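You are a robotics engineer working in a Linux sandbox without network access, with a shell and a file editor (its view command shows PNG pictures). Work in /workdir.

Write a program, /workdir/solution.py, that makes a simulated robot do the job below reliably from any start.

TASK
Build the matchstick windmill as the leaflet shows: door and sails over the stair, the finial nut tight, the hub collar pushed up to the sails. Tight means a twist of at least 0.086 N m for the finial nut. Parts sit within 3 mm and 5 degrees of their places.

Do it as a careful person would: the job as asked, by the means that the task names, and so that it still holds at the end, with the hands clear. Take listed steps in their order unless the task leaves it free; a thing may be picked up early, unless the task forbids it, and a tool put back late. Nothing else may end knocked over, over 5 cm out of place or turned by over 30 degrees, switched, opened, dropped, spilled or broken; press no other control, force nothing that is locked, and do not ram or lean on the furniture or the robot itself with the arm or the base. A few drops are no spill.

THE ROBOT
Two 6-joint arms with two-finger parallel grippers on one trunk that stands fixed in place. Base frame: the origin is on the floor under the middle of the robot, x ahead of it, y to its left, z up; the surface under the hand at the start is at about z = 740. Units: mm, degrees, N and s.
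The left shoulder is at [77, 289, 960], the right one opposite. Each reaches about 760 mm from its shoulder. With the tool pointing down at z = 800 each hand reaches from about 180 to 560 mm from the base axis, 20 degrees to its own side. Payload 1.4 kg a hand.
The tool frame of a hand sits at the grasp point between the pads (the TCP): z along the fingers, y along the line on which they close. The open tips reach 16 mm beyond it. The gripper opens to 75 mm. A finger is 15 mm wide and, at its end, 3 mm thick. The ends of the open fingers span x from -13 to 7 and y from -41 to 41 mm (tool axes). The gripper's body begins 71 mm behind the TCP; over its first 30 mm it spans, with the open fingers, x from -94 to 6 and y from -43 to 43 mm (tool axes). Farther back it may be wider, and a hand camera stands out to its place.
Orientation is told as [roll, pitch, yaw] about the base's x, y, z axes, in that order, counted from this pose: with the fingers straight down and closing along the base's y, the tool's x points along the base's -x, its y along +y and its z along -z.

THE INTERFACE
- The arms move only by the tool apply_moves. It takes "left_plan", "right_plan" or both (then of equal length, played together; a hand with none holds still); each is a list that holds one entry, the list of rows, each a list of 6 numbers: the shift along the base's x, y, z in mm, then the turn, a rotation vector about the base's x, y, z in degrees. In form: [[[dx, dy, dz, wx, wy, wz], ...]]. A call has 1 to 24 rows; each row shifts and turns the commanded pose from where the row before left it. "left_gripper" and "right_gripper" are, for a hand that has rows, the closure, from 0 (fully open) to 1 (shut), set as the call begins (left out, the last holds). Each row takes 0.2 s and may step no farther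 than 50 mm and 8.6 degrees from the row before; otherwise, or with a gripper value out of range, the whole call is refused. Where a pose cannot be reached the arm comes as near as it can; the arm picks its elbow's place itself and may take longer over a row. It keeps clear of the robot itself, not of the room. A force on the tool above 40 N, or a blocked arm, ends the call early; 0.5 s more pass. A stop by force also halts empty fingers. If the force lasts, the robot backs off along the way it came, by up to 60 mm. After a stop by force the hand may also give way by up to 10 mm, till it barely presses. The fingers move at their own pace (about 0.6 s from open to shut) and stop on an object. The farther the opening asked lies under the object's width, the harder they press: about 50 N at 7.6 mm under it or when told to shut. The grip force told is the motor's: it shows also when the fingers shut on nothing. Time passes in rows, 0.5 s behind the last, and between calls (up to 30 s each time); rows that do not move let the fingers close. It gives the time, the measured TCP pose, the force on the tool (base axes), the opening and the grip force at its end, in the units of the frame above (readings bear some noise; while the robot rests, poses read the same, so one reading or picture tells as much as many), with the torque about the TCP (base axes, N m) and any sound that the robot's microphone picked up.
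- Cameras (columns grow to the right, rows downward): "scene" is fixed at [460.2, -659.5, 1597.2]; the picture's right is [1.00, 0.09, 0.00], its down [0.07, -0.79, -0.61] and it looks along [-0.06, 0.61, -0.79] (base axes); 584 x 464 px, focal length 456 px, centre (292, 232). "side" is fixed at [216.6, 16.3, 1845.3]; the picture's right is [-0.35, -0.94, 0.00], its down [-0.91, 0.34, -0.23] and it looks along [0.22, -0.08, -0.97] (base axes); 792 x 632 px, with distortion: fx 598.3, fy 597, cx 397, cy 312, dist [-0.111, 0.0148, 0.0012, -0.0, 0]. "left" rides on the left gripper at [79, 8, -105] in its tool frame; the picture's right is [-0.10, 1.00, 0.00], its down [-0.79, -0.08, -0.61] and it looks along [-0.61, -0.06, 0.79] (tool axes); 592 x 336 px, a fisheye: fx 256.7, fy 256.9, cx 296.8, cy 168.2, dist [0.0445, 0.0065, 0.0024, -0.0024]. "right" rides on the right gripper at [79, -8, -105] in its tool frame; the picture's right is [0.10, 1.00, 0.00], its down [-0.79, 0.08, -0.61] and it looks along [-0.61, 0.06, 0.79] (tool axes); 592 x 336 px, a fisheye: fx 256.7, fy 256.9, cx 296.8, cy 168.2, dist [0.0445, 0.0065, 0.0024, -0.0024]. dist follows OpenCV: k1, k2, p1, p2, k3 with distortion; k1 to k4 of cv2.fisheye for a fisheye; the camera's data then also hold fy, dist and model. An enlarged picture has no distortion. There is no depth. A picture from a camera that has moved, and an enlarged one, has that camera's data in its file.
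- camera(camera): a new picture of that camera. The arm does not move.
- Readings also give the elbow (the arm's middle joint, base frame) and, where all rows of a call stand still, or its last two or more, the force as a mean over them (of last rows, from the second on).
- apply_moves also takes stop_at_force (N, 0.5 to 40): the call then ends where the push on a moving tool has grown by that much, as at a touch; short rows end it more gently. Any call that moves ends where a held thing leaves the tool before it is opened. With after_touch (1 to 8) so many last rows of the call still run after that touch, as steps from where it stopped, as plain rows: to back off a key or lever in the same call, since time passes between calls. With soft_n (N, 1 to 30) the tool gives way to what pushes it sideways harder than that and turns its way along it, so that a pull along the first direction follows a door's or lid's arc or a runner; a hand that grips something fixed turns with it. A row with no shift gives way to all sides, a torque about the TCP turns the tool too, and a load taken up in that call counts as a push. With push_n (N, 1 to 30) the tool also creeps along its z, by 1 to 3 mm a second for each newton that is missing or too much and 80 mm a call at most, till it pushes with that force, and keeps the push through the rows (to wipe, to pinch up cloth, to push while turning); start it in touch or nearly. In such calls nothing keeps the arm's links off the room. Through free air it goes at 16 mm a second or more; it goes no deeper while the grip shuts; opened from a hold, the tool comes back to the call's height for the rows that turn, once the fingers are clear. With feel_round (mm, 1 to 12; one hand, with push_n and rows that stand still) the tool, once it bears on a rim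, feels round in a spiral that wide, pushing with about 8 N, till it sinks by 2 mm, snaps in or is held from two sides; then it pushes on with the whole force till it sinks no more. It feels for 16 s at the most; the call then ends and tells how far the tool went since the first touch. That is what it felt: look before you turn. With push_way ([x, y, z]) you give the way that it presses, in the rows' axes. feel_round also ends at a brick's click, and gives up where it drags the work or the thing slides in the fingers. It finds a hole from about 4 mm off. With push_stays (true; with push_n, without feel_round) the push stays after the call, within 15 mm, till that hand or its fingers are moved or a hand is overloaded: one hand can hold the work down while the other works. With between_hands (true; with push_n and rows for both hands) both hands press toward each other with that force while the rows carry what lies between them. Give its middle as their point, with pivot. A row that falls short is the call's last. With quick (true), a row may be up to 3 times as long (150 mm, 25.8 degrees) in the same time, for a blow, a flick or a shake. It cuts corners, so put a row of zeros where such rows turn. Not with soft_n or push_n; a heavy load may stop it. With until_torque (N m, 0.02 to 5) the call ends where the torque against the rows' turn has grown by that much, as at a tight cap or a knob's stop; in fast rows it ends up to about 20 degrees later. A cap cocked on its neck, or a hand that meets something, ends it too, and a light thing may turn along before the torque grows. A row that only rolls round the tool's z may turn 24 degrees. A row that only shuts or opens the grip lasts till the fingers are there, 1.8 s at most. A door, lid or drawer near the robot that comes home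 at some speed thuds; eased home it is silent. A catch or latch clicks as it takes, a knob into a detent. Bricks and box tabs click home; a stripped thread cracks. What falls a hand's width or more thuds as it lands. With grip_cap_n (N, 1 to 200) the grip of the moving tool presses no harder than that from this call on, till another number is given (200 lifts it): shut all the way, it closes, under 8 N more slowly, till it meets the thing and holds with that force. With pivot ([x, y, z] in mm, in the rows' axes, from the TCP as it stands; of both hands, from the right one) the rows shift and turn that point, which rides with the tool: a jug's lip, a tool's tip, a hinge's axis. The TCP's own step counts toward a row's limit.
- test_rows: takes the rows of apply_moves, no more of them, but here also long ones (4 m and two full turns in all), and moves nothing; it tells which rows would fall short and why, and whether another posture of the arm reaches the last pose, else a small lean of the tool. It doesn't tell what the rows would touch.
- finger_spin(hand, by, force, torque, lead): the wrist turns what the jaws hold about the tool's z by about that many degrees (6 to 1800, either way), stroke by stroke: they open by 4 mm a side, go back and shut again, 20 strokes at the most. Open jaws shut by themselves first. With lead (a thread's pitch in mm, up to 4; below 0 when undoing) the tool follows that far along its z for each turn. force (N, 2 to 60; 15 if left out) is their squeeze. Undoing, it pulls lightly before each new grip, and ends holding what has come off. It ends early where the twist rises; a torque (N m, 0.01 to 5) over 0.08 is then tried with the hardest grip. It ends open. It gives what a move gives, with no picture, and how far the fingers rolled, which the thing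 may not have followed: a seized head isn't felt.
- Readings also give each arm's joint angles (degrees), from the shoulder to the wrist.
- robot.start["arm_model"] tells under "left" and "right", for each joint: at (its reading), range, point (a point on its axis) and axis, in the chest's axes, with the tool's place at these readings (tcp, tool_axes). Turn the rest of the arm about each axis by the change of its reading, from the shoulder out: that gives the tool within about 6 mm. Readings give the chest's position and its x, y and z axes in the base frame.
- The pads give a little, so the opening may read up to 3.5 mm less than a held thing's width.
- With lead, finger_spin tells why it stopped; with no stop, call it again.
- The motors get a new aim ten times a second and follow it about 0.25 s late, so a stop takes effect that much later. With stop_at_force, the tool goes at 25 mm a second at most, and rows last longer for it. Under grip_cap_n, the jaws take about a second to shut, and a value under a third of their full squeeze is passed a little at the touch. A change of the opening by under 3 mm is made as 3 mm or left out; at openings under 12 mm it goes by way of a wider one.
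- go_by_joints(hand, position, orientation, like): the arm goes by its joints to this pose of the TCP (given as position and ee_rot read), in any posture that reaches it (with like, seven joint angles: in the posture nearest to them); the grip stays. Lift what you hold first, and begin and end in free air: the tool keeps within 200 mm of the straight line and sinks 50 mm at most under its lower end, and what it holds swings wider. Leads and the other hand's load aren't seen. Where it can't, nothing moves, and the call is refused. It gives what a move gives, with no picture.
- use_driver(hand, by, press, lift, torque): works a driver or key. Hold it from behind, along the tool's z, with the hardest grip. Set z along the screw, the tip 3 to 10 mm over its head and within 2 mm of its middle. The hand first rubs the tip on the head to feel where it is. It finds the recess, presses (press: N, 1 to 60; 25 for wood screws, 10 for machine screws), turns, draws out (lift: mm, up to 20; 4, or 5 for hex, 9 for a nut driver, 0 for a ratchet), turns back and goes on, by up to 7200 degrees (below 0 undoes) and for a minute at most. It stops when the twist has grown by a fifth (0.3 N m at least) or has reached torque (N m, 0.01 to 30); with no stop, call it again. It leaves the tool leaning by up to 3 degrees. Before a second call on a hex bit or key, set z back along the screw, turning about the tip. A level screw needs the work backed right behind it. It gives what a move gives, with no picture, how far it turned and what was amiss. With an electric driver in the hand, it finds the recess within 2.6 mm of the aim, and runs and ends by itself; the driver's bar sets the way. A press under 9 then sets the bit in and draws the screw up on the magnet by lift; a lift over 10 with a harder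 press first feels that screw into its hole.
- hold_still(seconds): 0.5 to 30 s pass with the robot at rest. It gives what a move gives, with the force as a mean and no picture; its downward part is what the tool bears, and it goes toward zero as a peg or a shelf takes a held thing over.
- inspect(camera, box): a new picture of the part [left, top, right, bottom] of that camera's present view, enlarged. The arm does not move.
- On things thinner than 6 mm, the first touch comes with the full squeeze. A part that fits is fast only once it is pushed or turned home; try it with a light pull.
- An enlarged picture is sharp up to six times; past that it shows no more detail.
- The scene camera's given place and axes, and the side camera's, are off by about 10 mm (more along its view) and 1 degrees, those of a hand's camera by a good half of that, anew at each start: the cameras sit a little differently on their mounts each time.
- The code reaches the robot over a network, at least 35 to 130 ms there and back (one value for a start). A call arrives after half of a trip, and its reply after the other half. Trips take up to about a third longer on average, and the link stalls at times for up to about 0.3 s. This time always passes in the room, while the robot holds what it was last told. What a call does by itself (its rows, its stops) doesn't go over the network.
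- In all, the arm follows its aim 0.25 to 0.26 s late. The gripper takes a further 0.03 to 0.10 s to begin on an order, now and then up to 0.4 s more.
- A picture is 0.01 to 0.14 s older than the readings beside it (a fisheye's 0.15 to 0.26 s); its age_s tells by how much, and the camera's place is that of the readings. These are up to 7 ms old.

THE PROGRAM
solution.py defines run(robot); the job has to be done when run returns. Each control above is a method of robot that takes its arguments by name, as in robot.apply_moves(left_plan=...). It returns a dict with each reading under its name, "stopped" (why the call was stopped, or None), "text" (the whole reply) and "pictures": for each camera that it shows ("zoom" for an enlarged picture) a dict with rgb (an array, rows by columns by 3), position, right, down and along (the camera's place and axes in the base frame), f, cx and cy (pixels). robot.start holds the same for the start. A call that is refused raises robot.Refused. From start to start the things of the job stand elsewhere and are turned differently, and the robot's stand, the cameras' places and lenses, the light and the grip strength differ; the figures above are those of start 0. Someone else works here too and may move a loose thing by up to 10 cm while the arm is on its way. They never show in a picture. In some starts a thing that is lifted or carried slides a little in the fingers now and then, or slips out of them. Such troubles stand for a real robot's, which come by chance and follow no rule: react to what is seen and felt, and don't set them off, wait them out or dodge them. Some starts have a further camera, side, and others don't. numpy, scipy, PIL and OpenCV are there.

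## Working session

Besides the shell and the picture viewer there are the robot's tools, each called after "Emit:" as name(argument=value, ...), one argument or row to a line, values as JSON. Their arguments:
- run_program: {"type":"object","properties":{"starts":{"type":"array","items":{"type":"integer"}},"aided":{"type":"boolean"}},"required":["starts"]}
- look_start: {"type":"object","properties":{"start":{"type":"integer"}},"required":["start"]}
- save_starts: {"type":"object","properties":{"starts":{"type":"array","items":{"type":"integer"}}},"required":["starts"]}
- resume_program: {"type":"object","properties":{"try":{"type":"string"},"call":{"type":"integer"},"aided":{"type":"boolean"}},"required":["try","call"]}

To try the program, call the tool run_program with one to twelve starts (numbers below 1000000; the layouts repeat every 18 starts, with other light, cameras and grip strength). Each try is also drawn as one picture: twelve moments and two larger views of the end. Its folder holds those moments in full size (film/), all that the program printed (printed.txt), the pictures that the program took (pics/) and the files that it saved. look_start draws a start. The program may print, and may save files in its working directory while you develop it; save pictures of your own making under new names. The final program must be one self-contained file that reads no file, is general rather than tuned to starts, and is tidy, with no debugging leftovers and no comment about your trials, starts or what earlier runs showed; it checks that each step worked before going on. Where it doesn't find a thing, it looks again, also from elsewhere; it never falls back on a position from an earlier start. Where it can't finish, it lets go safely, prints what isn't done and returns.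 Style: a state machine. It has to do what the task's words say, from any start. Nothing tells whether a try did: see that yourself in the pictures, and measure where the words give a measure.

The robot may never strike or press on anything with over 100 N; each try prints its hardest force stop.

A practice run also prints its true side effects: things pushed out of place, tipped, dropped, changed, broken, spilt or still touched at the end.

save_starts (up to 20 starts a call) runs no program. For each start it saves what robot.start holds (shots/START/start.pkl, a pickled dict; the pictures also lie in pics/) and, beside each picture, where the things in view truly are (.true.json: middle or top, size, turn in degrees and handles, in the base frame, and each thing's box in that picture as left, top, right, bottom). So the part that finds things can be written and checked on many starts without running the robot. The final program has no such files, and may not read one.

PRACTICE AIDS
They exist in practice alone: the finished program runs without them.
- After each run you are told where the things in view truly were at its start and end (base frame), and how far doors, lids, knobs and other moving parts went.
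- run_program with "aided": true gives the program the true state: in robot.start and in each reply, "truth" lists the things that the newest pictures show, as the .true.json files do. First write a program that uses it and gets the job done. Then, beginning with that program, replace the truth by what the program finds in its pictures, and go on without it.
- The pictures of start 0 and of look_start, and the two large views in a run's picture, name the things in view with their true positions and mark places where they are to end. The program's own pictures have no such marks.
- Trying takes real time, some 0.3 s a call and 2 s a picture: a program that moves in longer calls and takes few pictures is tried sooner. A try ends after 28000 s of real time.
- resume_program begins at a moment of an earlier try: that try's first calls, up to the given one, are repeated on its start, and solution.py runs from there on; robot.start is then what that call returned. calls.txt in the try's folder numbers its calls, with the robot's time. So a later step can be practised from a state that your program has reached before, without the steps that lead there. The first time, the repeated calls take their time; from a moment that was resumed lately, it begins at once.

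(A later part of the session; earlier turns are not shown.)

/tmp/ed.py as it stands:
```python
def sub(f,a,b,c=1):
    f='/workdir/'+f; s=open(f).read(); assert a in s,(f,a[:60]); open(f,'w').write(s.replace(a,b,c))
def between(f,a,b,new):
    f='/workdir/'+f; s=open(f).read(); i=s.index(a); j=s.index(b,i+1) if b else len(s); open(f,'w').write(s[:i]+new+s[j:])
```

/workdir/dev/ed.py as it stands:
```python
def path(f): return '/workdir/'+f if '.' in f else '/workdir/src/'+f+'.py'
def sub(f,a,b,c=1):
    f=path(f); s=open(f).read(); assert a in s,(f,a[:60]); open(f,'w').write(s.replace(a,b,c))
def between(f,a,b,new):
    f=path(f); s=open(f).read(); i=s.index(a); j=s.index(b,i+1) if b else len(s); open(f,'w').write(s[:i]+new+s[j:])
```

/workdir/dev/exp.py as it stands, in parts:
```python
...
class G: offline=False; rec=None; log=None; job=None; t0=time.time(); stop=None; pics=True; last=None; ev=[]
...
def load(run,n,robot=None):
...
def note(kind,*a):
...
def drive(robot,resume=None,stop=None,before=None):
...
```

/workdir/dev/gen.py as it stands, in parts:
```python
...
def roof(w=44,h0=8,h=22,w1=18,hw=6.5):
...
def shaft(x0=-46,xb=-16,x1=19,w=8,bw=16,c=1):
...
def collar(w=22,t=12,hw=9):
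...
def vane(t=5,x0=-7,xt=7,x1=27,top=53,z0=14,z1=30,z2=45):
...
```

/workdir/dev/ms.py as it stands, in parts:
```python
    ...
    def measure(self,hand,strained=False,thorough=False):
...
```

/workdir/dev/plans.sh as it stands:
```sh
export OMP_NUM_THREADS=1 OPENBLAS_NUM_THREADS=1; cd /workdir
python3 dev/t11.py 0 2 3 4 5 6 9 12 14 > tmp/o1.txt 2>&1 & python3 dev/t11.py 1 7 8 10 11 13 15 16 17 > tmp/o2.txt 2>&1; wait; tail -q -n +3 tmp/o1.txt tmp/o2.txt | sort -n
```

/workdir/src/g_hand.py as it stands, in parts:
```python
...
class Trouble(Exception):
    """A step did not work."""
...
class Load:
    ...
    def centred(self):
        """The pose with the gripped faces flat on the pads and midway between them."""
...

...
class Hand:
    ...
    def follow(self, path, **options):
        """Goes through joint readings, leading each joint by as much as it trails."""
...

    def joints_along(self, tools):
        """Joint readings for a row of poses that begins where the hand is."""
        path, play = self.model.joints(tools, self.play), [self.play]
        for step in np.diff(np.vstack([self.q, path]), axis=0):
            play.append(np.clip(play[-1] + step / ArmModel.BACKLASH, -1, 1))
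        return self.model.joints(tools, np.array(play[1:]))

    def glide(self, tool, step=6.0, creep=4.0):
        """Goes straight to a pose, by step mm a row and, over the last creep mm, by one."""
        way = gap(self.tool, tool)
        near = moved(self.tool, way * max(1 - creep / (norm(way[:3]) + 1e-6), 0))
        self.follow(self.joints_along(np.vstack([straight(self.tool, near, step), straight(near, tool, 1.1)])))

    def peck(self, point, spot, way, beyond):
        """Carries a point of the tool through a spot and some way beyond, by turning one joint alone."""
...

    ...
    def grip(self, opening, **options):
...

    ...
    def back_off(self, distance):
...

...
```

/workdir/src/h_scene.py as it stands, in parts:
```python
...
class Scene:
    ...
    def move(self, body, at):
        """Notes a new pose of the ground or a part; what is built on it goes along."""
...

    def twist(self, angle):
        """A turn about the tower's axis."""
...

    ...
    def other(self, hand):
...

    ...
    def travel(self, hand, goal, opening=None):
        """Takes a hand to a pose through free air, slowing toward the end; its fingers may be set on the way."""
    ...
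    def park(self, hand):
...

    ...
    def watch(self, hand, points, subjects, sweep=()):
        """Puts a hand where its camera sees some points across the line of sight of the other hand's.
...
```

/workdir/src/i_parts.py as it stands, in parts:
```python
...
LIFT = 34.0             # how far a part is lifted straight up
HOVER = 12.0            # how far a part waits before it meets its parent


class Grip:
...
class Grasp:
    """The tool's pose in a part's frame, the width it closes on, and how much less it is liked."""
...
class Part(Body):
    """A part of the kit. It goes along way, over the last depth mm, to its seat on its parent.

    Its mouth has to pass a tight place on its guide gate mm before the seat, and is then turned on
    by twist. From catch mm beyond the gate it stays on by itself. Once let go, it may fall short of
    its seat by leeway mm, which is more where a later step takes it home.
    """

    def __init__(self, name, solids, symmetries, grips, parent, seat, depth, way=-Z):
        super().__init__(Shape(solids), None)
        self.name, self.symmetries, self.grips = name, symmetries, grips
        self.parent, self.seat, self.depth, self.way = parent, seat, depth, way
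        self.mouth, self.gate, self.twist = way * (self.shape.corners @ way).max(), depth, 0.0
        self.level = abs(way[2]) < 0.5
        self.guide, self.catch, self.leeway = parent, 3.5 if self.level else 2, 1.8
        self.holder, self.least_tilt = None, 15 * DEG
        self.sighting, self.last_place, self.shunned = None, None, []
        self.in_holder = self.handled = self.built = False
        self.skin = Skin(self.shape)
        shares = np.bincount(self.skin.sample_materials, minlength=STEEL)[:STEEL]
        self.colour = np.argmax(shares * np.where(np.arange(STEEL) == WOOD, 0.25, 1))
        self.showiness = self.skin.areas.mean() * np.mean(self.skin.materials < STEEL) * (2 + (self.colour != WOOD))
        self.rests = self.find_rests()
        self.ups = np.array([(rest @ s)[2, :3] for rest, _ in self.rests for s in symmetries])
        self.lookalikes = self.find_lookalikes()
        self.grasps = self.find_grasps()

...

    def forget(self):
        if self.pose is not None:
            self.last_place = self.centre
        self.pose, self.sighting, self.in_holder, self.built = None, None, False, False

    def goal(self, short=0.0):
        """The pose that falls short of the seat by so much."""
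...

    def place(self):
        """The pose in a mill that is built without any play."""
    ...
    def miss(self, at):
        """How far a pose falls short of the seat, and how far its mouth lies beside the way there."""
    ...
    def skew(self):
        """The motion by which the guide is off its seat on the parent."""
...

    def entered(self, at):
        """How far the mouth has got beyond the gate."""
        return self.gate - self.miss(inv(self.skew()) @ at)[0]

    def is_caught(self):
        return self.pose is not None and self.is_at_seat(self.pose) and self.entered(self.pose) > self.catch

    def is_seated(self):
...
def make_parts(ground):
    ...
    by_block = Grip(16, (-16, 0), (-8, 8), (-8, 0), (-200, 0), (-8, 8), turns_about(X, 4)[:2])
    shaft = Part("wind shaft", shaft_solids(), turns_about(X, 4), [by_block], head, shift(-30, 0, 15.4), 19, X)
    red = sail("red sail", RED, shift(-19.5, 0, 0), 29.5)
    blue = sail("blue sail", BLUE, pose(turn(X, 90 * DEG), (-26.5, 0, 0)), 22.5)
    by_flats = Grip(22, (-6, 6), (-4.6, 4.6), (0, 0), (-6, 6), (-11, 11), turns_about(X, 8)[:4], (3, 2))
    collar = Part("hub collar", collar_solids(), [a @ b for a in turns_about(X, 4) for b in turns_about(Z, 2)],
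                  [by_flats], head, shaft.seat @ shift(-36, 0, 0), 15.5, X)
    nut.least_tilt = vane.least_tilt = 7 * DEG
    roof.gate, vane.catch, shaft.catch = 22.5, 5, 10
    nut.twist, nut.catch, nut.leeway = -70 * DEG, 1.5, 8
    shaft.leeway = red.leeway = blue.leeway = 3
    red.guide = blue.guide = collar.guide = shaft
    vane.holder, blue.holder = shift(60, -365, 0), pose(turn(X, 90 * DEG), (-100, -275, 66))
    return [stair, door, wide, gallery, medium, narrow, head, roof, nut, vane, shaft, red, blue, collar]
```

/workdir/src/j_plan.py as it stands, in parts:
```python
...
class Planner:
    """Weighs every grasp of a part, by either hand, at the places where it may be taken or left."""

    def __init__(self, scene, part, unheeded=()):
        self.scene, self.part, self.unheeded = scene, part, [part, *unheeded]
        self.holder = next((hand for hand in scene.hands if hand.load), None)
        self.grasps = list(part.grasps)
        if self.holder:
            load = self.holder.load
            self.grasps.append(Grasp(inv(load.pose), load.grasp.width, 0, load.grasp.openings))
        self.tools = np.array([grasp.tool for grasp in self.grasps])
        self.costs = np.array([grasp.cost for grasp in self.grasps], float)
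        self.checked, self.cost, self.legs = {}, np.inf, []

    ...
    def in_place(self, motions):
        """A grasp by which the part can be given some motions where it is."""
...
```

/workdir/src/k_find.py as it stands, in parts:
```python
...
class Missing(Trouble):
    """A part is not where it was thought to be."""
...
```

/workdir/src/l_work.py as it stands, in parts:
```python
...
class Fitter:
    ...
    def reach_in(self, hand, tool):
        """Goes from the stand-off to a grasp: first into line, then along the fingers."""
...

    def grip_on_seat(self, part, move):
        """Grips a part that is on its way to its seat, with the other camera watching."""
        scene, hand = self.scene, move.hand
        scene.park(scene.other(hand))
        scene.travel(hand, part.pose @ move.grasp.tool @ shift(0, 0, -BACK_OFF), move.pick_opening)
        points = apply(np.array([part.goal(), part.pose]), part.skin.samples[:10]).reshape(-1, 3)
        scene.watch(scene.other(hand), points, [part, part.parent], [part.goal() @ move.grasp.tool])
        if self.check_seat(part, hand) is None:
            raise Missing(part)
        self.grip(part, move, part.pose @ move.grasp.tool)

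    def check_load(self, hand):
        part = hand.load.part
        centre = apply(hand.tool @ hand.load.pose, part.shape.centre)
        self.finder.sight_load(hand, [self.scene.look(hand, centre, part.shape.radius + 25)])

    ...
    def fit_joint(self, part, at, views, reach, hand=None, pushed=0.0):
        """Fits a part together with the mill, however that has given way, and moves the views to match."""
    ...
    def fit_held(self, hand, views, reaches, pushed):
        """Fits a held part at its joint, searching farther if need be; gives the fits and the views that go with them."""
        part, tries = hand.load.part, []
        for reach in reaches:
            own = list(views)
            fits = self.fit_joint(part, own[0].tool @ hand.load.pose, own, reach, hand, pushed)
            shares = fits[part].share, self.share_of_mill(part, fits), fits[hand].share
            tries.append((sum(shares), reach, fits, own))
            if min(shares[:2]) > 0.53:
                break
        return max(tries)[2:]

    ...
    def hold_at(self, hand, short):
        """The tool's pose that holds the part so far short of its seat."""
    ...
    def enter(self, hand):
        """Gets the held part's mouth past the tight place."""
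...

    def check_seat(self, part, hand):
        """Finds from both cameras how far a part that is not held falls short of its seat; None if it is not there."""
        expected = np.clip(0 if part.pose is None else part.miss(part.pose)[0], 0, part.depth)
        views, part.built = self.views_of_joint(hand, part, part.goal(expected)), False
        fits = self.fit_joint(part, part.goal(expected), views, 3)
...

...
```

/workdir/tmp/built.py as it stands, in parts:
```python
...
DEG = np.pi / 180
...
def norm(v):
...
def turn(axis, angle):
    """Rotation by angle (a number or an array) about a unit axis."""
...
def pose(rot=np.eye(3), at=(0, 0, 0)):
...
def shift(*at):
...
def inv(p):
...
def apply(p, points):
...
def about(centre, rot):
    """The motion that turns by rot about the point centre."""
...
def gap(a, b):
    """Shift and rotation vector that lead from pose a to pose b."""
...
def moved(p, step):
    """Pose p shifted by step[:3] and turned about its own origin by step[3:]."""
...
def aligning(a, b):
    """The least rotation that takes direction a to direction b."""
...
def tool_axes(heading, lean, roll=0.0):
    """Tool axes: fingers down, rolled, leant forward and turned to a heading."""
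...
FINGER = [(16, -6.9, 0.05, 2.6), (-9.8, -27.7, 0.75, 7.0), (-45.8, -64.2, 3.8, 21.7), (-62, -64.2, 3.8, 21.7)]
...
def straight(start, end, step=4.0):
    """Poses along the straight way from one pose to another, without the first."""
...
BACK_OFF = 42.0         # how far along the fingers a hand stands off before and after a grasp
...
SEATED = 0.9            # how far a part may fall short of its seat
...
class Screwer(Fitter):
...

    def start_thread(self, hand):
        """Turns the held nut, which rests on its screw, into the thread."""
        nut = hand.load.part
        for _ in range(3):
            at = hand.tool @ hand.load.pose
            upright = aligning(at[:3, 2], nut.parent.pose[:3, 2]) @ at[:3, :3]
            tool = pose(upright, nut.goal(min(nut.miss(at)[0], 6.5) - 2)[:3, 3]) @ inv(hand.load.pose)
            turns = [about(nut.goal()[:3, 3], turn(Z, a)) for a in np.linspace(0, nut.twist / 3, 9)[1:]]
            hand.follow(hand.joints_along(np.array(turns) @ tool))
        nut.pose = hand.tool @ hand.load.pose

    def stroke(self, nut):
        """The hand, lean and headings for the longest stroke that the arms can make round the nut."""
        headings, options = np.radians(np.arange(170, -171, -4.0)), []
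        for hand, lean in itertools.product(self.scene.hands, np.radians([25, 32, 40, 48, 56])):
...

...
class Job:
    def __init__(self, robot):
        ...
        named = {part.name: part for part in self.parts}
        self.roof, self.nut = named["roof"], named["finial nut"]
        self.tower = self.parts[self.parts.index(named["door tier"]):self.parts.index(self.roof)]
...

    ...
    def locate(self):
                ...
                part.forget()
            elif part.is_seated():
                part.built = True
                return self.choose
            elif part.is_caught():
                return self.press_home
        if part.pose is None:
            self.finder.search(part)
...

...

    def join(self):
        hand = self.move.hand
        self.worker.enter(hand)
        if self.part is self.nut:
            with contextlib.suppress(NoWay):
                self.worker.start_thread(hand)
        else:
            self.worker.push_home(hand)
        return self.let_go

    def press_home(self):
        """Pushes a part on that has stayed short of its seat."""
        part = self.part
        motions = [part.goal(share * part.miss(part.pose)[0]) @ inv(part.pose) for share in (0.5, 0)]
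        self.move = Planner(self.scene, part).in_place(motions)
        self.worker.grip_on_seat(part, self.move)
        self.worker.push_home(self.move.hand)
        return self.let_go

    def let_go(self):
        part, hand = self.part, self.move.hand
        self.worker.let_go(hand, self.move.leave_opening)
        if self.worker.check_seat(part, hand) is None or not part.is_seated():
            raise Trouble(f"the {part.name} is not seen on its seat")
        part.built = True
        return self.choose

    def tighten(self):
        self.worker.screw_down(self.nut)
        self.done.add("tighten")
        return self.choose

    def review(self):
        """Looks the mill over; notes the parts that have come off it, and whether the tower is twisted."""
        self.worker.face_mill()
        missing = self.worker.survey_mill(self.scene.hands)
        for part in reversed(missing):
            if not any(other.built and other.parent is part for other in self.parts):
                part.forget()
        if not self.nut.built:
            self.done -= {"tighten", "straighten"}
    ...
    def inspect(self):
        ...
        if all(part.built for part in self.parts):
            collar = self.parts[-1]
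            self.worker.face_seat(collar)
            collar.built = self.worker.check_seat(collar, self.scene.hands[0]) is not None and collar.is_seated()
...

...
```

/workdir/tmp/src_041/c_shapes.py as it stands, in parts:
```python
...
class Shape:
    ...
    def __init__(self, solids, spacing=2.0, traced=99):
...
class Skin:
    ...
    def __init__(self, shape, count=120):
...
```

```bash
cd /workdir && export OMP_NUM_THREADS=1 OPENBLAS_NUM_THREADS=1 && rm -rf tmp/src_042 && cp -r src tmp/src_042 && python3 - <<'E'
import sys; sys.path.insert(0,'dev')
from ed import *
# parts
sub('i_parts','''HOVER = 12.0            # how far a part waits before it meets its parent
''','''HOVER = 12.0            # how far a part waits before it meets its parent
PUSH_GAP = 4.0          # how far the finger tips wait before a part that they are going to push
''')
sub('i_parts','''    its seat by leeway mm, which is more where a later step takes it home.
''','''    its seat by leeway mm, which is more where a later step takes it home. A level part slides best
    if it lifts the front of its parent by rise degrees.
''')
sub('i_parts','''        self.guide, self.catch, self.leeway = parent, 3.5 if self.level else 2, 1.8
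''','''        self.guide, self.catch, self.leeway, self.rise = parent, 4.5 if self.level else 2, 1.8, 0.0
''')
sub('i_parts','''    def forget(self):
''','''    def pushes(self):
        """Ways to put the finger tips before a level part: shut at the shaft's end, or else astride the shaft."""
        opening = 0.0 if self.guide is self.parent else 15.5
        face, tip = shift((self.shape.low[0] - PUSH_GAP) * X), shift(-FINGER[0][1], 0, -FINGER[0][0])
        return [Grasp(face @ rolled @ pose(tool_axes(0, lean * DEG)) @ tip, opening, 0, [opening])
                for rolled in turns_about(X, 16) for lean in (48, 58, 68)]

    def forget(self):
''')
sub('i_parts','''    def is_caught(self):
''','''    def astray(self, at):
        """How far the mouth lies beside the guide's opening."""
        return self.miss(inv(self.skew()) @ at)[1]

    def is_caught(self):
''')
sub('i_parts','''    roof.gate, vane.catch, shaft.catch = 22.5, 5, 10
''','''    roof.gate, vane.catch, shaft.catch, shaft.rise, collar.catch = 22.5, 5, 7.5, 1.5, 6
''')
sub('i_parts','''    shaft.leeway = red.leeway = blue.leeway = 3
''','''    shaft.leeway, red.leeway, blue.leeway, collar.leeway = 2.5, 2.5, 2.5, 1.3
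''')
# planner
sub('j_plan','''    def __init__(self, scene, part, unheeded=()):
''','''    def __init__(self, scene, part, unheeded=(), grasps=None):
''')
sub('j_plan','self.grasps = list(part.grasps)','self.grasps = list(grasps or part.grasps)')
# work
between('l_work','    def grip_on_seat','    def check_load','''    def come_to_seat(self, part, move):
        """Stands off a part that is on its way to its seat, with the other camera watching."""
        scene, hand = self.scene, move.hand
        scene.park(scene.other(hand))
        scene.travel(hand, part.pose @ move.grasp.tool @ shift(0, 0, -BACK_OFF), move.pick_opening)
        points = apply(np.array([part.goal(), part.pose]), part.skin.samples[:10]).reshape(-1, 3)
        scene.watch(scene.other(hand), points, [part, part.parent], [part.goal() @ move.grasp.tool])
        if self.check_seat(part, hand) is None:
            raise Missing(part)

''')
sub('l_work','fits = self.fit_joint(part, own[0].tool @ hand.load.pose, own, reach, hand, pushed)','fits = self.fit_joint(part, own[0].tool @ hand.load.centred(), own, reach, hand, pushed)')
between('l_work','    def enter','    def check_seat','''    def enter(self, hand, scatter):
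        """Aims the held part's mouth, give or take a scatter, at the tight place; tells whether it has found it."""
        part = hand.load.part
        for hover in (4.5, 7, 9):
            hand.glide(part.skew() @ self.hold_at(hand, part.depth + hover), 3)
            if part.entered(hand.tool @ hand.load.pose) < part.gate - part.depth - 2:
                break
        self.measure(hand)
        gate = part.skew() @ part.goal(part.gate - (0.7 if part.level else 0.3))
        way = (part.skew() @ part.parent.pose)[:3, :3] @ part.way
        aside = np.cross(way, self.finder.random.normal(size=3)) * scatter
        hand.peck(apply(hand.load.pose, part.mouth), apply(gate, part.mouth) + aside, way, 4.5)
        note('peck', part.entered(hand.tool @ hand.load.pose), hand.force)  #dev
        if not part.level and 0 < part.entered(hand.tool @ hand.load.pose) < 3.5:
            hand.glide(self.hold_at(hand, part.gate - 6), 2)
        if part.entered(hand.tool @ hand.load.pose) < (-1 if part.level else 1):
            return False
        self.measure(hand, strained=True)
        note('entered', part.entered(part.pose), part.astray(part.pose))  #dev
        return part.entered(part.pose) > 1.5 or part.level and part.astray(part.pose) < 1.25

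    def steering(self, part, rise):
        """The motion that lifts the front of the head by some degrees and turns it toward its place."""
        head, engaged = part.parent, part.entered(part.pose) > 3
        yaw = np.clip(gap(head.pose, head.place())[5], -3 * DEG, 3 * DEG) * engaged
        return self.scene.twist(yaw) @ about(apply(head.pose, 25 * X), turn(Y, rise * DEG))

    def press_down(self, hand):
        """Lowers the held part until it is at its seat or goes no farther; tells whether it would stay on."""
        part, stalls = hand.load.part, 0
        short = part.miss(part.pose)[0]
        while short > SEATED + 0.6 * stalls and stalls < 3:
            hand.glide(self.hold_at(hand, -1.5 - 1.5 * stalls), 3)
            self.measure(hand, strained=True)
            before, short = short, part.miss(part.pose)[0]
            note('push', short, hand.force)  #dev
            stalls += before - short < 2
        return part.is_caught()

    def slide_on(self, hand):
        """Slides the held part along, step by step, as far as it goes easily; tells whether it would stay on."""
        part, stalls, given = hand.load.part, 0, 0
        short = part.miss(part.pose)[0]
        while short > SEATED + 0.6 * stalls and stalls < (2 if part.is_caught() else 4):
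            entered = part.entered(part.pose)
            if stalls and entered < 0.3:
                return False
            steering = self.steering(part, part.rise + (0, -1.2, 1, 0)[stalls])
            if given > 3.5:
                hand.glide(steering @ self.hold_at(hand, short - 1), 2)
            aim = self.hold_at(hand, max(short - np.clip(entered + 4, 5.5, 9), -0.5 - stalls))
            hand.glide(steering @ (part.skew() if entered < 3 else np.eye(4)) @ aim, 3)
            try:
                given = self.measure(hand, strained=True)
            except Unseen:
                part.pose = hand.tool @ hand.load.pose
                return entered > 2 and part.is_caught()
            before, short = short, part.miss(part.pose)[0]
            note('push', short, given, hand.force)  #dev
            stalls += before - short < 1.5
        if given > 3.5 and part.is_caught():
            hand.glide(self.steering(part, part.rise) @ self.hold_at(hand, short - 1.5), 2)
            with contextlib.suppress(Unseen):
                self.measure(hand, strained=True)
        return part.is_caught()

    def nudge(self, part, move):
        """Pushes a level part home with the finger tips. As it is not held, it finds its own way."""
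        hand, tool = move.hand, move.grasp.tool
        self.reach_in(hand, part.pose @ tool)
        for beyond in (2, 2.5, 3, 4, 4):
            touch = part.pose @ shift(PUSH_GAP * part.way) @ tool
            way = gap(touch, self.steering(part, part.rise) @ part.goal(-PUSH_GAP - beyond) @ tool)
            hand.glide(touch, 2, 0)
            hand.glide(moved(touch, way * min(1, 10 / norm(way[:3]))), 2, 0)
            hand.glide(shift(-(PUSH_GAP + 3) * part.way) @ hand.tool, 1.5)
            part.pose = part.goal(max(part.miss(part.pose)[0] - 10, 0))
            short = self.check_seat(part, hand)
            if short is None or short < SEATED:
                break
            hand.glide(part.pose @ tool, 3)
        hand.back_off(BACK_OFF)

''')
# job
between('n_job','    def join','    def tighten','''    def join(self):
        hand, worker = self.move.hand, self.worker
        push = worker.start_thread if self.part is self.nut else worker.slide_on if self.part.level else worker.press_down
        if not any(worker.enter(hand, 0.4 * (attempt > 2)) and push(hand) for attempt in range(8)):
            raise Trouble(f"the {self.part.name} does not go on")
        return self.let_go

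    def let_go(self):
        part, hand = self.part, self.move.hand
        self.worker.let_go(hand, self.move.leave_opening)
        self.worker.check_seat(part, hand)
        if part.level and part.is_caught() and (part is self.collar or not part.is_seated()):
            return self.nudge
        return self.accept

    def accept(self):
        if not self.part.is_seated():
            raise Trouble(f"the {self.part.name} is not seen on its seat")
        self.part.built = True
        return self.choose

    def press_home(self):
        """Grips an upright part again that has stayed short of its seat, and presses it down."""
        part = self.part
        self.move = Planner(self.scene, part).in_place([part.goal() @ inv(part.pose)])
        self.worker.come_to_seat(part, self.move)
        self.worker.grip(part, self.move, part.pose @ self.move.grasp.tool)
        self.worker.press_down(self.move.hand)
        return self.let_go

    def nudge(self):
        """Pushes a level part home that is already on its guide."""
        part = self.part
        motions = [part.goal(share * part.miss(part.pose)[0] - PUSH_GAP) @ inv(part.pose) for share in (0.5, 0)]
        self.move = Planner(self.scene, part, grasps=part.pushes()).in_place(motions)
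        self.worker.come_to_seat(part, self.move)
        self.worker.nudge(part, self.move)
        return self.accept

''')
sub('n_job','''            elif part.is_seated():
                part.built = True
                return self.choose
            elif part.is_caught():
                return self.press_home
''','''            elif part.is_seated():
                return self.accept
            elif part.is_caught():
                return self.nudge if part.level else self.press_home
''')
sub('n_job','''self.roof, self.nut = named["roof"], named["finial nut"]''','''self.roof, self.nut, self.collar = named["roof"], named["finial nut"], named["hub collar"]''')
sub('n_job','''            collar = self.parts[-1]
''','''            collar = self.collar
''')
between('m_screw','    def start_thread','    def stroke','''    def start_thread(self, hand):
        """Turns the held nut, which rests on its screw, into the thread, as far as the arm can follow."""
        nut = hand.load.part
        with contextlib.suppress(NoWay):
            for _ in range(3):
                at = hand.tool @ hand.load.pose
                upright = aligning(at[:3, 2], nut.parent.pose[:3, 2]) @ at[:3, :3]
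                tool = pose(upright, nut.goal(min(nut.miss(at)[0], 6.5) - 2)[:3, 3]) @ inv(hand.load.pose)
                turns = [about(nut.goal()[:3, 3], turn(Z, a)) for a in np.linspace(0, nut.twist / 3, 9)[1:]]
                hand.follow(hand.joints_along(np.array(turns) @ tool))
        nut.pose = hand.tool @ hand.load.pose
        return True

''')
sub('g_hand','''    def glide(self, tool, step=6.0, creep=4.0):
        """Goes straight to a pose, by step mm a row and, over the last creep mm, by one."""
        way = gap(self.tool, tool)
        near = moved(self.tool, way * max(1 - creep / (norm(way[:3]) + 1e-6), 0))
        self.follow(self.joints_along(np.vstack([straight(self.tool, near, step), straight(near, tool, 1.1)])))
''','''    def glide(self, tool, step=6.0):
        """Goes straight to a pose, by step mm a row and more slowly at the end."""
        way = gap(self.tool, tool)
        near = moved(self.tool, way * max(1 - step / 3 / (norm(way[:3]) + 1e-6), 0))
        self.follow(self.joints_along(np.vstack([straight(self.tool, near, step), straight(near, tool, 1.1)])))
''')
sub('l_work','hand.glide(touch, 2, 0)','hand.glide(touch, 2)'); sub('l_work','norm(way[:3]))), 2, 0)','norm(way[:3]))), 2)')
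E
grep -n "self.low" src/c_shapes.py | head -3; cat dev/t11.py; python3 build.py | tail
```

```text
34:        self.low, self.high = self.corners.min(0), self.corners.max(0)
35:        self.centre = (self.low + self.high) / 2
from truth import *
import pickle,time
class R: pass
t=time.time(); r=R(); r.start=pickle.load(open('shots/0/start.pkl','rb')); S=Scene(r); S.parts=make_parts(S.ground); S.keep_out=[S.surroundings]; print(time.time()-t)
print([(p.name,len(p.grasps),[round(t/DEG) for _,t in p.rests]) for p in S.parts])
for i in map(int,sys.argv[1:] or range(18)):
    T=things(i); B=board_of(T); S.set_board(shift(*B,752)); Q=poses(T,B,S.parts); t=time.time(); out=[]
    for p in S.parts: p.pose=Q.get(p.name); p.built=False; p.in_holder=p.holder is not None
    for p in S.parts:
        if p.pose is None: out.append(p.name[:4]+':?')
        else:
          try:
            while h:=Planner(S,p).hindrance():
                m=Planner(S,h).to_mat(); h.pose=m.target; h.in_holder=False; out.append('(%s aside for %s)'%(h.name[:4],p.name[:4]))
            pl=Planner(S,p); m=pl.to_seat(); lean=np.arccos(-(m.target@m.grasp.tool)[2,2])/DEG
            (len(pl.legs)>1 or pl.cost>12) and out.append('%s:%s%.0f'%(p.name[:4],''.join('LR'[h] for _,h,_ in pl.legs),pl.cost-REGRASP_COST*(len(pl.legs)-1)))
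          except Trouble as e: out.append(p.name[:4]+':FAIL')
        p.pose=p.goal(); p.built=True; p.in_holder=False
    print(i,B,'%.0fs'%(time.time()-t),' '.join(out))
unused names: []
unused members: ['faces', 'force']
long lines: 13 lines 3254
```

```bash
cd /workdir && export OMP_NUM_THREADS=1 OPENBLAS_NUM_THREADS=1 && python3 - <<'E'
import sys; sys.path.insert(0,'dev')
from ed import *
sub('dev/t11.py','''        p.pose=p.goal(); p.built=True''','''        if p.level:
            p.pose=p.goal(8); p.in_holder=False; pl=Planner(S,p,grasps=p.pushes())
            try: m=pl.in_place([p.goal(s*8-PUSH_GAP)@inv(p.pose) for s in (.5,0)]); T=p.pose@m.grasp.tool; out.append('<%s%.0f/%.0f>'%(m.hand.name[0],pl.cost,np.arcsin(abs(T[2,1]))/DEG))
            except Trouble: out.append('<FAIL>')
        p.pose=p.goal(); p.built=True''')
E
time bash dev/plans.sh
```

```text
0 [474.  30.] 5s roof:R16 fini:R20 <l8/0> <l12/0> <l12/0> hub :R16 <l12/0>
1 [474.  30.] 5s stai:LL6 head:L15 fini:R12 <l8/0> <l12/0> <l12/0> hub :R16 <l12/0>
2 [374.  80.] 8s stai:LL4 head:L13 wind:RL6 <l8/0> <l12/0> <l12/0> hub :RR10 <l12/0>
3 [374. 180.] 15s head:RL12 roof:RL11 fini:L19 tail:L17 wind:LL6 <l8/0> red :R16 <l12/0> <l12/0> hub :R22 <l12/0>
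4 [374.  30.] 7s wind:RL6 <l8/0> <l12/0> <l12/0> hub :RL10 <l12/0>
5 [474.  80.] 8s stai:LL5 head:R17 roof:R17 tail:RL13 <l8/0> red :L18 <l12/0> <l12/0> hub :R19 <l12/0>
6 [424. 180.] 8s stai:RL15 roof:R16 tail:RL11 <l8/0> red :L13 <l12/0> <l12/0> hub :RL9 <l12/0>
7 [424. 180.] 26s (blue aside for fini) fini:RR21 tail:RL11 <l8/0> <l12/0> <l12/0> hub :RL9 <l12/0>
8 [474.  80.] 15s stai:L19 head:RR19 roof:R14 fini:R25 tail:RL15 <l8/0> <l12/0> <l12/0> hub :R19 <l12/0>
9 [474. 130.] 13s head:R22 fini:RL28 tail:RL13 <l8/0> <l12/0> <l12/0> hub :R14 <l12/0>
10 [524. 180.] 12s stai:LL5 head:RLL12 roof:RL12 tail:RL18 <l8/0> red :L26 <l12/0> <l12/0> <l12/0>
11 [474. 230.] 13s stai:L16 fini:RL29 tail:RL14 <l8/0> red :L14 <l12/0> <l12/0> <l12/0>
12 [474. 130.] 22s stai:LL5 head:LL14 roof:RL11 fini:R22 tail:RL12 <l8/0> red :L16 <l12/0> <l12/0> hub :R14 <l12/0>
13 [424.  80.] 5s roof:R14 fini:R14 tail:R13 <l8/0> <l12/0> <l12/0> hub :RL9 <l12/0>
14 [374. 180.] 12s stai:L18 roof:L13 fini:LL22 tail:L17 wind:LL6 <l8/0> red :L20 <l12/0> <l12/0> hub :R22 <l12/0>
15 [474. 130.] 14s door:LL6 roof:R22 fini:L23 tail:RL12 <l8/0> red :R13 <l12/0> <l12/0> hub :R14 <l12/0>
16 [424.  80.] 5s tail:R13 <l8/0> red :R12 <l12/0> <l12/0> hub :RL9 <l12/0>
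17 [474.  30.] 5s head:R15 <l8/0> red :RR35 <l12/0> <l12/0> hub :R16 <l12/0>
real	1m49.523s
user	3m35.379s
sys	0m0.520s
```

```bash
cd /workdir && ls runs/041_start45/ck | grep -E "^06[45]" && cat > solution.py <<'E'
import sys; sys.path.insert(0,'/workdir/dev')
from exp import *
def before(job):
    for h in job.scene.hands: h.trail=TRAIL.copy()
def run(robot):
    drive(robot,resume=('041_start45',654),before=before,stop=lambda j,n: n=='recover' and len(G.ev)>5)
E
```

```text
0648_plan.pkl
0648_present.pkl
0654_join.pkl
```

Emit:
resume_program(
  try="041_start45",
  call=654,
)

```text
start 45: the program ran to its end; ended at 1717 s after 209 calls; force stops 0; side effects: mill hub is still touched; picture: runs/043_start45/film.png
truly, at the start (base frame, mm): door tier middle [572.0, 264.0, 772.0], turned -95.0 degrees; wide tier middle [349.0, 492.0, 772.0], turned 97.0 degrees; mill gallery middle [572.0, 448.0, 766.0], turned -14.0 degrees; medium tier middle [442.0, 549.0, 772.0], turned -89.0 degrees; narrow tier middle [368.0, 343.0, 772.0], turned 170.0 degrees; door stair middle [494.0, 430.0, 758.0], turned 172.0 degrees; mill head middle [613.0, -209.0, 781.0], turned -179.0 degrees; mill roof middle [467.0, -81.0, 763.0], turned 69.0 degrees; tail vane middle [543.0, -235.0, 778.0], turned -90.0 degrees; wind shaft middle [401.0, -10.0, 760.0], turned -90.0 degrees; sail arm middle [398.0, 19.0, 764.0], turned 176.0 degrees; sail arm middle [374.0, -145.0, 818.0], turned -174.0 degrees; hub collar middle [374.0, -240.0, 763.0], turned -90.0 degrees; finial nut middle [595.0, 95.0, 761.0], turned -141.0 degrees; rubbing cork middle [319.0, -432.0, 771.0], turned -90.0 degrees; burnisher middle [389.0, -432.0, 779.0], turned -90.0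 degrees
truly, at the end (base frame, mm): door tier middle [499.0, 130.0, 784.0], turned -92.0 degrees; wide tier middle [499.0, 130.0, 814.0], turned 90.0 degrees; mill gallery middle [499.0, 131.0, 838.0], turned -90.0 degrees; medium tier middle [499.0, 131.0, 862.0], turned -180.0 degrees; narrow tier middle [500.0, 131.0, 892.0], turned 180.0 degrees; door stair middle [451.0, 131.0, 770.0], turned -90.0 degrees; mill head middle [507.0, 131.0, 931.0], turned -92.0 degrees; mill roof middle [500.0, 131.0, 939.0], turned 90.0 degrees; tail vane middle [542.0, 130.0, 941.0], turned -91.0 degrees; wind shaft middle [456.0, 133.0, 916.0], turned -92.0 degrees; sail arm middle [450.0, 133.0, 915.0], turned 90.0 degrees; sail arm middle [442.0, 133.0, 915.0], turned -2.0 degrees; hub collar middle [414.0, 145.0, 883.0], turned -93.0 degrees; finial nut middle [500.0, 131.0, 962.0], turned 97.0 degrees; mill ground middle [489.0, 130.0, 763.0], turned -90.0 degrees; windmill kit board middle [474.0, 130.0, 759.0], turned -90.0 degrees
setback: the hub collar is not where it was
setback: the hub collar lies otherwise than was thought
setback: the hub collar is not seen in the hand
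setback: the hub collar is not seen in the hand
setback: the hub collar is not seen in the hand
setback: the left arm fell short
stopped at recover hub collar
calls 863 501s
```

```bash
cd /workdir && grep -v "joint own" runs/043_start45/log.txt | cut -c1-150 | head -150
```

```text
654 == join wind shaft 8s
657   rel [-3.8 0.1 1.8|-0.1 -0.1 -0.1]
671  peck 2.4 [ 1.3 -0.2 -0.2]
673   rel* [0.4 -0.5 0.8|-0.8 -3.3 -0.4]
673  entered 0.4 0.9
676   rel* [4.1 0.5 -0.2|-0.0 1.8 -0.3]
676  push 14.9 0.7 [-3.7  2.1 -1.4]
679   rel* [8.6 0.5 -0.3|-0.1 1.6 0.1]
679  push 10.4 0.8 [-4.   1.6 -1.2]
682   rel* [14.6 -0.1 -0.3|-0.2 1.4 -1.5]
682  push 4.4 1.1 [-4.3  1.6 -1. ]
685   rel* [16.9 0.1 -0.3|0.1 1.0 -1.1]
685  push 2.1 1.4 [-4.8  1.8 -1. ]
688   rel* [17.1 0.2 0.0|-0.1 -0.3 -0.7]
688  push 1.9 2.0 [-3.3  1.1 -2. ]
691   rel* [18.5 0.5 -0.2|0.0 -0.7 0.3]
691  push 0.5 3.6 [ 4.1 -1.2  1.1]
694   rel* [17.7 0.4 -0.1|0.2 0.6 -0.0]
694 == let_go wind shaft 95s
699  seat 1.2 aside 0.3 abs [-1.3 2.0 -1.3|0.2 -1.9 0.0]
699 == accept wind shaft 104s
699 == locate red sail 104s
699 == make_room red sail 104s
699 == plan red sail 104s
699  plan L cost 3.6 w 5 open 21 21 lean 40 q [  9.  28.  85.  61.  51. -83.]
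699 == take red sail 104s
704  confirm [-0.7 0.2 0.0|0.0 -0.1 -0.2] s0.73 c0.9 cam 0.88/358
705  missed [2.4 -0.1 1.3|0.0 0.2 -0.0]
706  closed 4.2 5
708  load [-0.3 0.1 -1.6|0.2 0.3 0.0] s0.57 c0.6 n5 cam 0.90/428
708 == plan red sail 118s
708  plan L cost 1.3 w 5 open None 21 lean 40 q [  9.  28.  85.  62.  50. -83.]
708 == present red sail 118s
713  load [-0.1 0.7 0.4|0.1 -0.0 -0.3] s0.69 c1.5 n1 cam 0.75/422 0.93/183
713   rel [-10.2 1.9 4.5|0.9 2.2 0.4]
713 == join red sail 135s
716   rel [-3.7 1.0 -1.7|0.2 -0.4 0.5]
723  peck 4.0 [-1.8 -0.2 -0.6]
725   rel* [4.6 0.8 0.5|-0.3 -2.1 0.6]
725  entered 4.6 0.9
728   rel* [12.2 1.9 0.7|0.8 -0.2 0.5]
728  push 17.8 0.4 [-4.8 -0.4 -1.2]
731   rel* [20.9 -0.0 0.6|0.2 -2.4 -0.1]
731  push 8.9 0.2 [-3.9 -1.8 -1.2]
734   rel* [29.6 0.9 0.4|0.2 -1.5 0.5]
734  push 0.3 0.2 [-4.8 -0.9 -1.3]
734 == let_go red sail 186s
738  seat 0.4 aside 1.6 abs [0.3 2.2 -2.1|-0.0 -2.6 -0.1]
738 == accept red sail 197s
738 == locate blue sail 197s
741  holder 0.6 0.7
741  seen blue sail [ -99.7 -274.8   66.1] up [0.01, 1.0, -0.01] s0.62 c0.7 lead inf n1
743  holder 0.6 0.7
743  seen blue sail [ -99.5 -274.7   65.8] up [0.01, 1.0, -0.0] s0.59 c0.7 lead inf n2
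743 == make_room blue sail 207s
743 == plan blue sail 207s
743  plan L cost 2.2 w 5 open 21 21 lean 50 q [ 10.  25.  87.  59.  41. -80.]
743 == take blue sail 207s
748  confirm [-0.2 0.2 -0.3|0.8 0.1 -0.7] s0.74 c0.2 cam 0.75/171
749  missed [2.4 -0.9 2.4|0.3 0.3 0.1]
750  closed 4.5 5
752  load [0.0 -1.2 0.3|-1.2 0.1 -0.7] s0.56 c0.5 n5 cam 0.78/159
752 == plan blue sail 226s
752  plan L cost 0.2 w 5 open None 21 lean 49 q [ 10.  24.  87.  58.  42. -79.]
752 == present blue sail 226s
756  bymill 0.63/577 [1.6 -1.1 0.9|-0.3 0.5 -0.3]
757  load [-0.1 0.5 0.3|0.3 -0.1 -0.6] s0.56 c0.6 n5 cam 0.62/310 0.92/414
757   rel [-8.1 2.1 2.1|0.6 0.9 0.3]
757 == join blue sail 245s
760   rel [-4.9 0.9 -1.1|0.5 -0.4 0.1]
761  peck 4.6 [-1.3  0.4  0. ]
763   rel* [4.2 -0.4 0.5|-0.2 -2.4 0.4]
763  entered 4.2 0.7
766   rel* [14.7 0.5 -0.0|0.0 1.0 2.4]
766  push 8.9 0.7 [-4.  -0.6 -1.4]
769   rel* [22.3 0.3 0.4|-0.0 -0.8 3.2]
769  push 0.4 1.7 [-4.3 -1.2 -1. ]
769 == let_go blue sail 300s
773  seat 1.2 aside 1.7 abs [0.1 3.4 -2.8|0.1 -2.5 0.7]
773 == accept blue sail 324s
773 == locate hub collar 324s
773 == make_room hub collar 324s
773 == plan hub collar 324s
773  plan RLL cost 43.4 w 22 open 38 38 lean 10 q [ 35.  37. 105.  36.  79. -79.]
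773 == take hub collar 329s
778  confirm [0.0 0.5 -0.0|-0.0 0.0 -0.1] s0.00 c-2.3 cam 0.70/45
778 !! the hub collar is not where it was confirm<take<take<run
778 == recover hub collar 340s
780 == locate hub collar 341s
782  seen hub collar [ -64.3 -315.9   11. ] up [0.0, 1.0, -0.0] s0.76 c1.1 lead 0.9 n1
786  seen hub collar [ -64.4 -316.    11. ] up [-0.0, 1.0, 0.0] s0.86 c1.2 lead 4.9 n2
786 == make_room hub collar 350s
786 == plan hub collar 350s
786  plan RLL cost 44.9 w 22 open 38 38 lean 10 q [ 45.  41. 100.  40.  98. -69.]
786 == take hub collar 356s
792  confirm [0.2 0.2 -0.0|-0.0 -0.1 1.1] s0.91 c1.5 cam 0.76/44
793  missed [0.8 -0.3 2.6|0.2 0.7 -0.1]
794  closed 21.0 22
796  load [0.2 0.0 -0.2|0.0 -0.4 -0.1] s0.94 c1.3 n1 cam 0.74/55
796 == plan hub collar 375s
796  plan RL cost 29.0 w 22 open None 28 lean 46 q [ 23.  43. 117. -14.  55.  64.]
796 == set_down hub collar 379s
798  load [0.2 0.1 -0.2|-0.1 -0.1 -0.1] s0.84 c0.7 n1 cam 0.88/262
803  confirm [-1.0 -0.2 -0.0|0.0 -0.0 -0.5] s0.33 c0.2 cam 0.82/141
803  seen hub collar [ -60.3 -128.2   11. ] up [0.0, 1.0, 0.0] s0.89 c1.0 lead 0.0 n1
803 !! the hub collar lies otherwise than was thought confirm<set_down<set_down<run
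803 == recover hub collar 393s
805 == locate hub collar 394s
809  seen hub collar [ -60.2 -128.2   10.9] up [-0.0, 0.71, -0.71] s0.84 c1.0 lead 0.9 n2
814  seen hub collar [ -60.3 -128.2   10.9] up [0.0, 0.71, 0.71] s0.87 c1.1 lead 2.9 n3
814 == make_room hub collar 410s
814 == plan hub collar 410s
814  plan L cost 9.1 w 22 open 38 38 lean 63 q [ 13.   1. 145. -28.  74.  39.]
814 == take hub collar 410s
820  confirm [2.2 -1.8 0.1|-0.0 -0.0 -0.4] s0.95 c1.0 cam 0.41/12
821  missed [3.3 1.6 0.3|-0.2 0.2 0.0]
822  closed 21.1 22
825  load [-2.0 1.2 -1.1|0.9 1.5 -0.1] s0.80 c-1.1 n5 cam 0.91/29
825 !! the hub collar is not seen in the hand sight_load<check_load<take<take<run
825 == recover hub collar 424s
829  load [-2.0 1.2 -1.1|1.1 1.6 -0.1] s0.80 c-1.1 n5 cam 0.93/27
829 !! the hub collar is not seen in the hand sight_load<check_load<set_down<recover<run
829 == recover hub collar 429s
831 == plan hub collar 431s
831  plan L cost 12.0 w 22 open None 38 lean 64 q [ 46.  23. 108.  22. 150.   1.]
831 == present hub collar 431s
837  load [-4.0 1.1 -0.5|0.4 0.5 1.4] s0.60 c0.8 n5 cam 0.00/0 0.89/228
837   rel [-15.0 -4.2 0.1|0.1 2.7 1.6]
837 == plan hub collar 445s
837  plan LL cost 22.7 w 22 open None 38 lean 51 q [ 51.  39. 115. -11. 128.  33.]
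837 == set_down hub collar 448s
840  load [0.6 -0.0 -0.1|-0.2 2.3 0.2] s0.77 c-0.6 n5 cam 0.79/22
845  confirm [0.7 -0.2 -0.0|-0.0 -0.0 -0.9] s0.94 c0.4 cam 0.67/6
845 == locate hub collar 465s
845 == make_room hub collar 465s
845 == plan hub collar 465s
845  plan L cost 8.7 w 22 open 38 38 lean 63 q [ 13.   1. 145. -27.  73.  38.]
845 == take hub collar 465s
850  confirm [0.5 -0.2 -0.0|-0.0 -0.0 0.2] s0.93 c0.4 cam 0.64/18
851  missed [0.9 0.4 -0.0|0.0 0.0 0.1]
852  closed 21.1 22
854  load [-1.5 -0.0 -1.0|-0.1 1.9 -0.1] s0.75 c-1.4 n5 cam 0.70/14
854 !! the hub collar is not seen in the hand sight_load<check_load<take<take<run
854 == recover hub collar 476s
856 == plan hub collar 477s
856  plan L cost 11.0 w 22 open None 38 lean 63 q [ 13.   1. 145. -27.  73.  38.]
856 == present hub collar 477s
861  load [-3.2 -0.2 -0.1|-0.1 0.6 -1.4] s0.65 c1.2 n1 cam 0.00/0 0.87/351
861   rel [-15.5 -1.3 -2.3|-0.2 3.4 0.3]
861 == plan hub collar 493s
```

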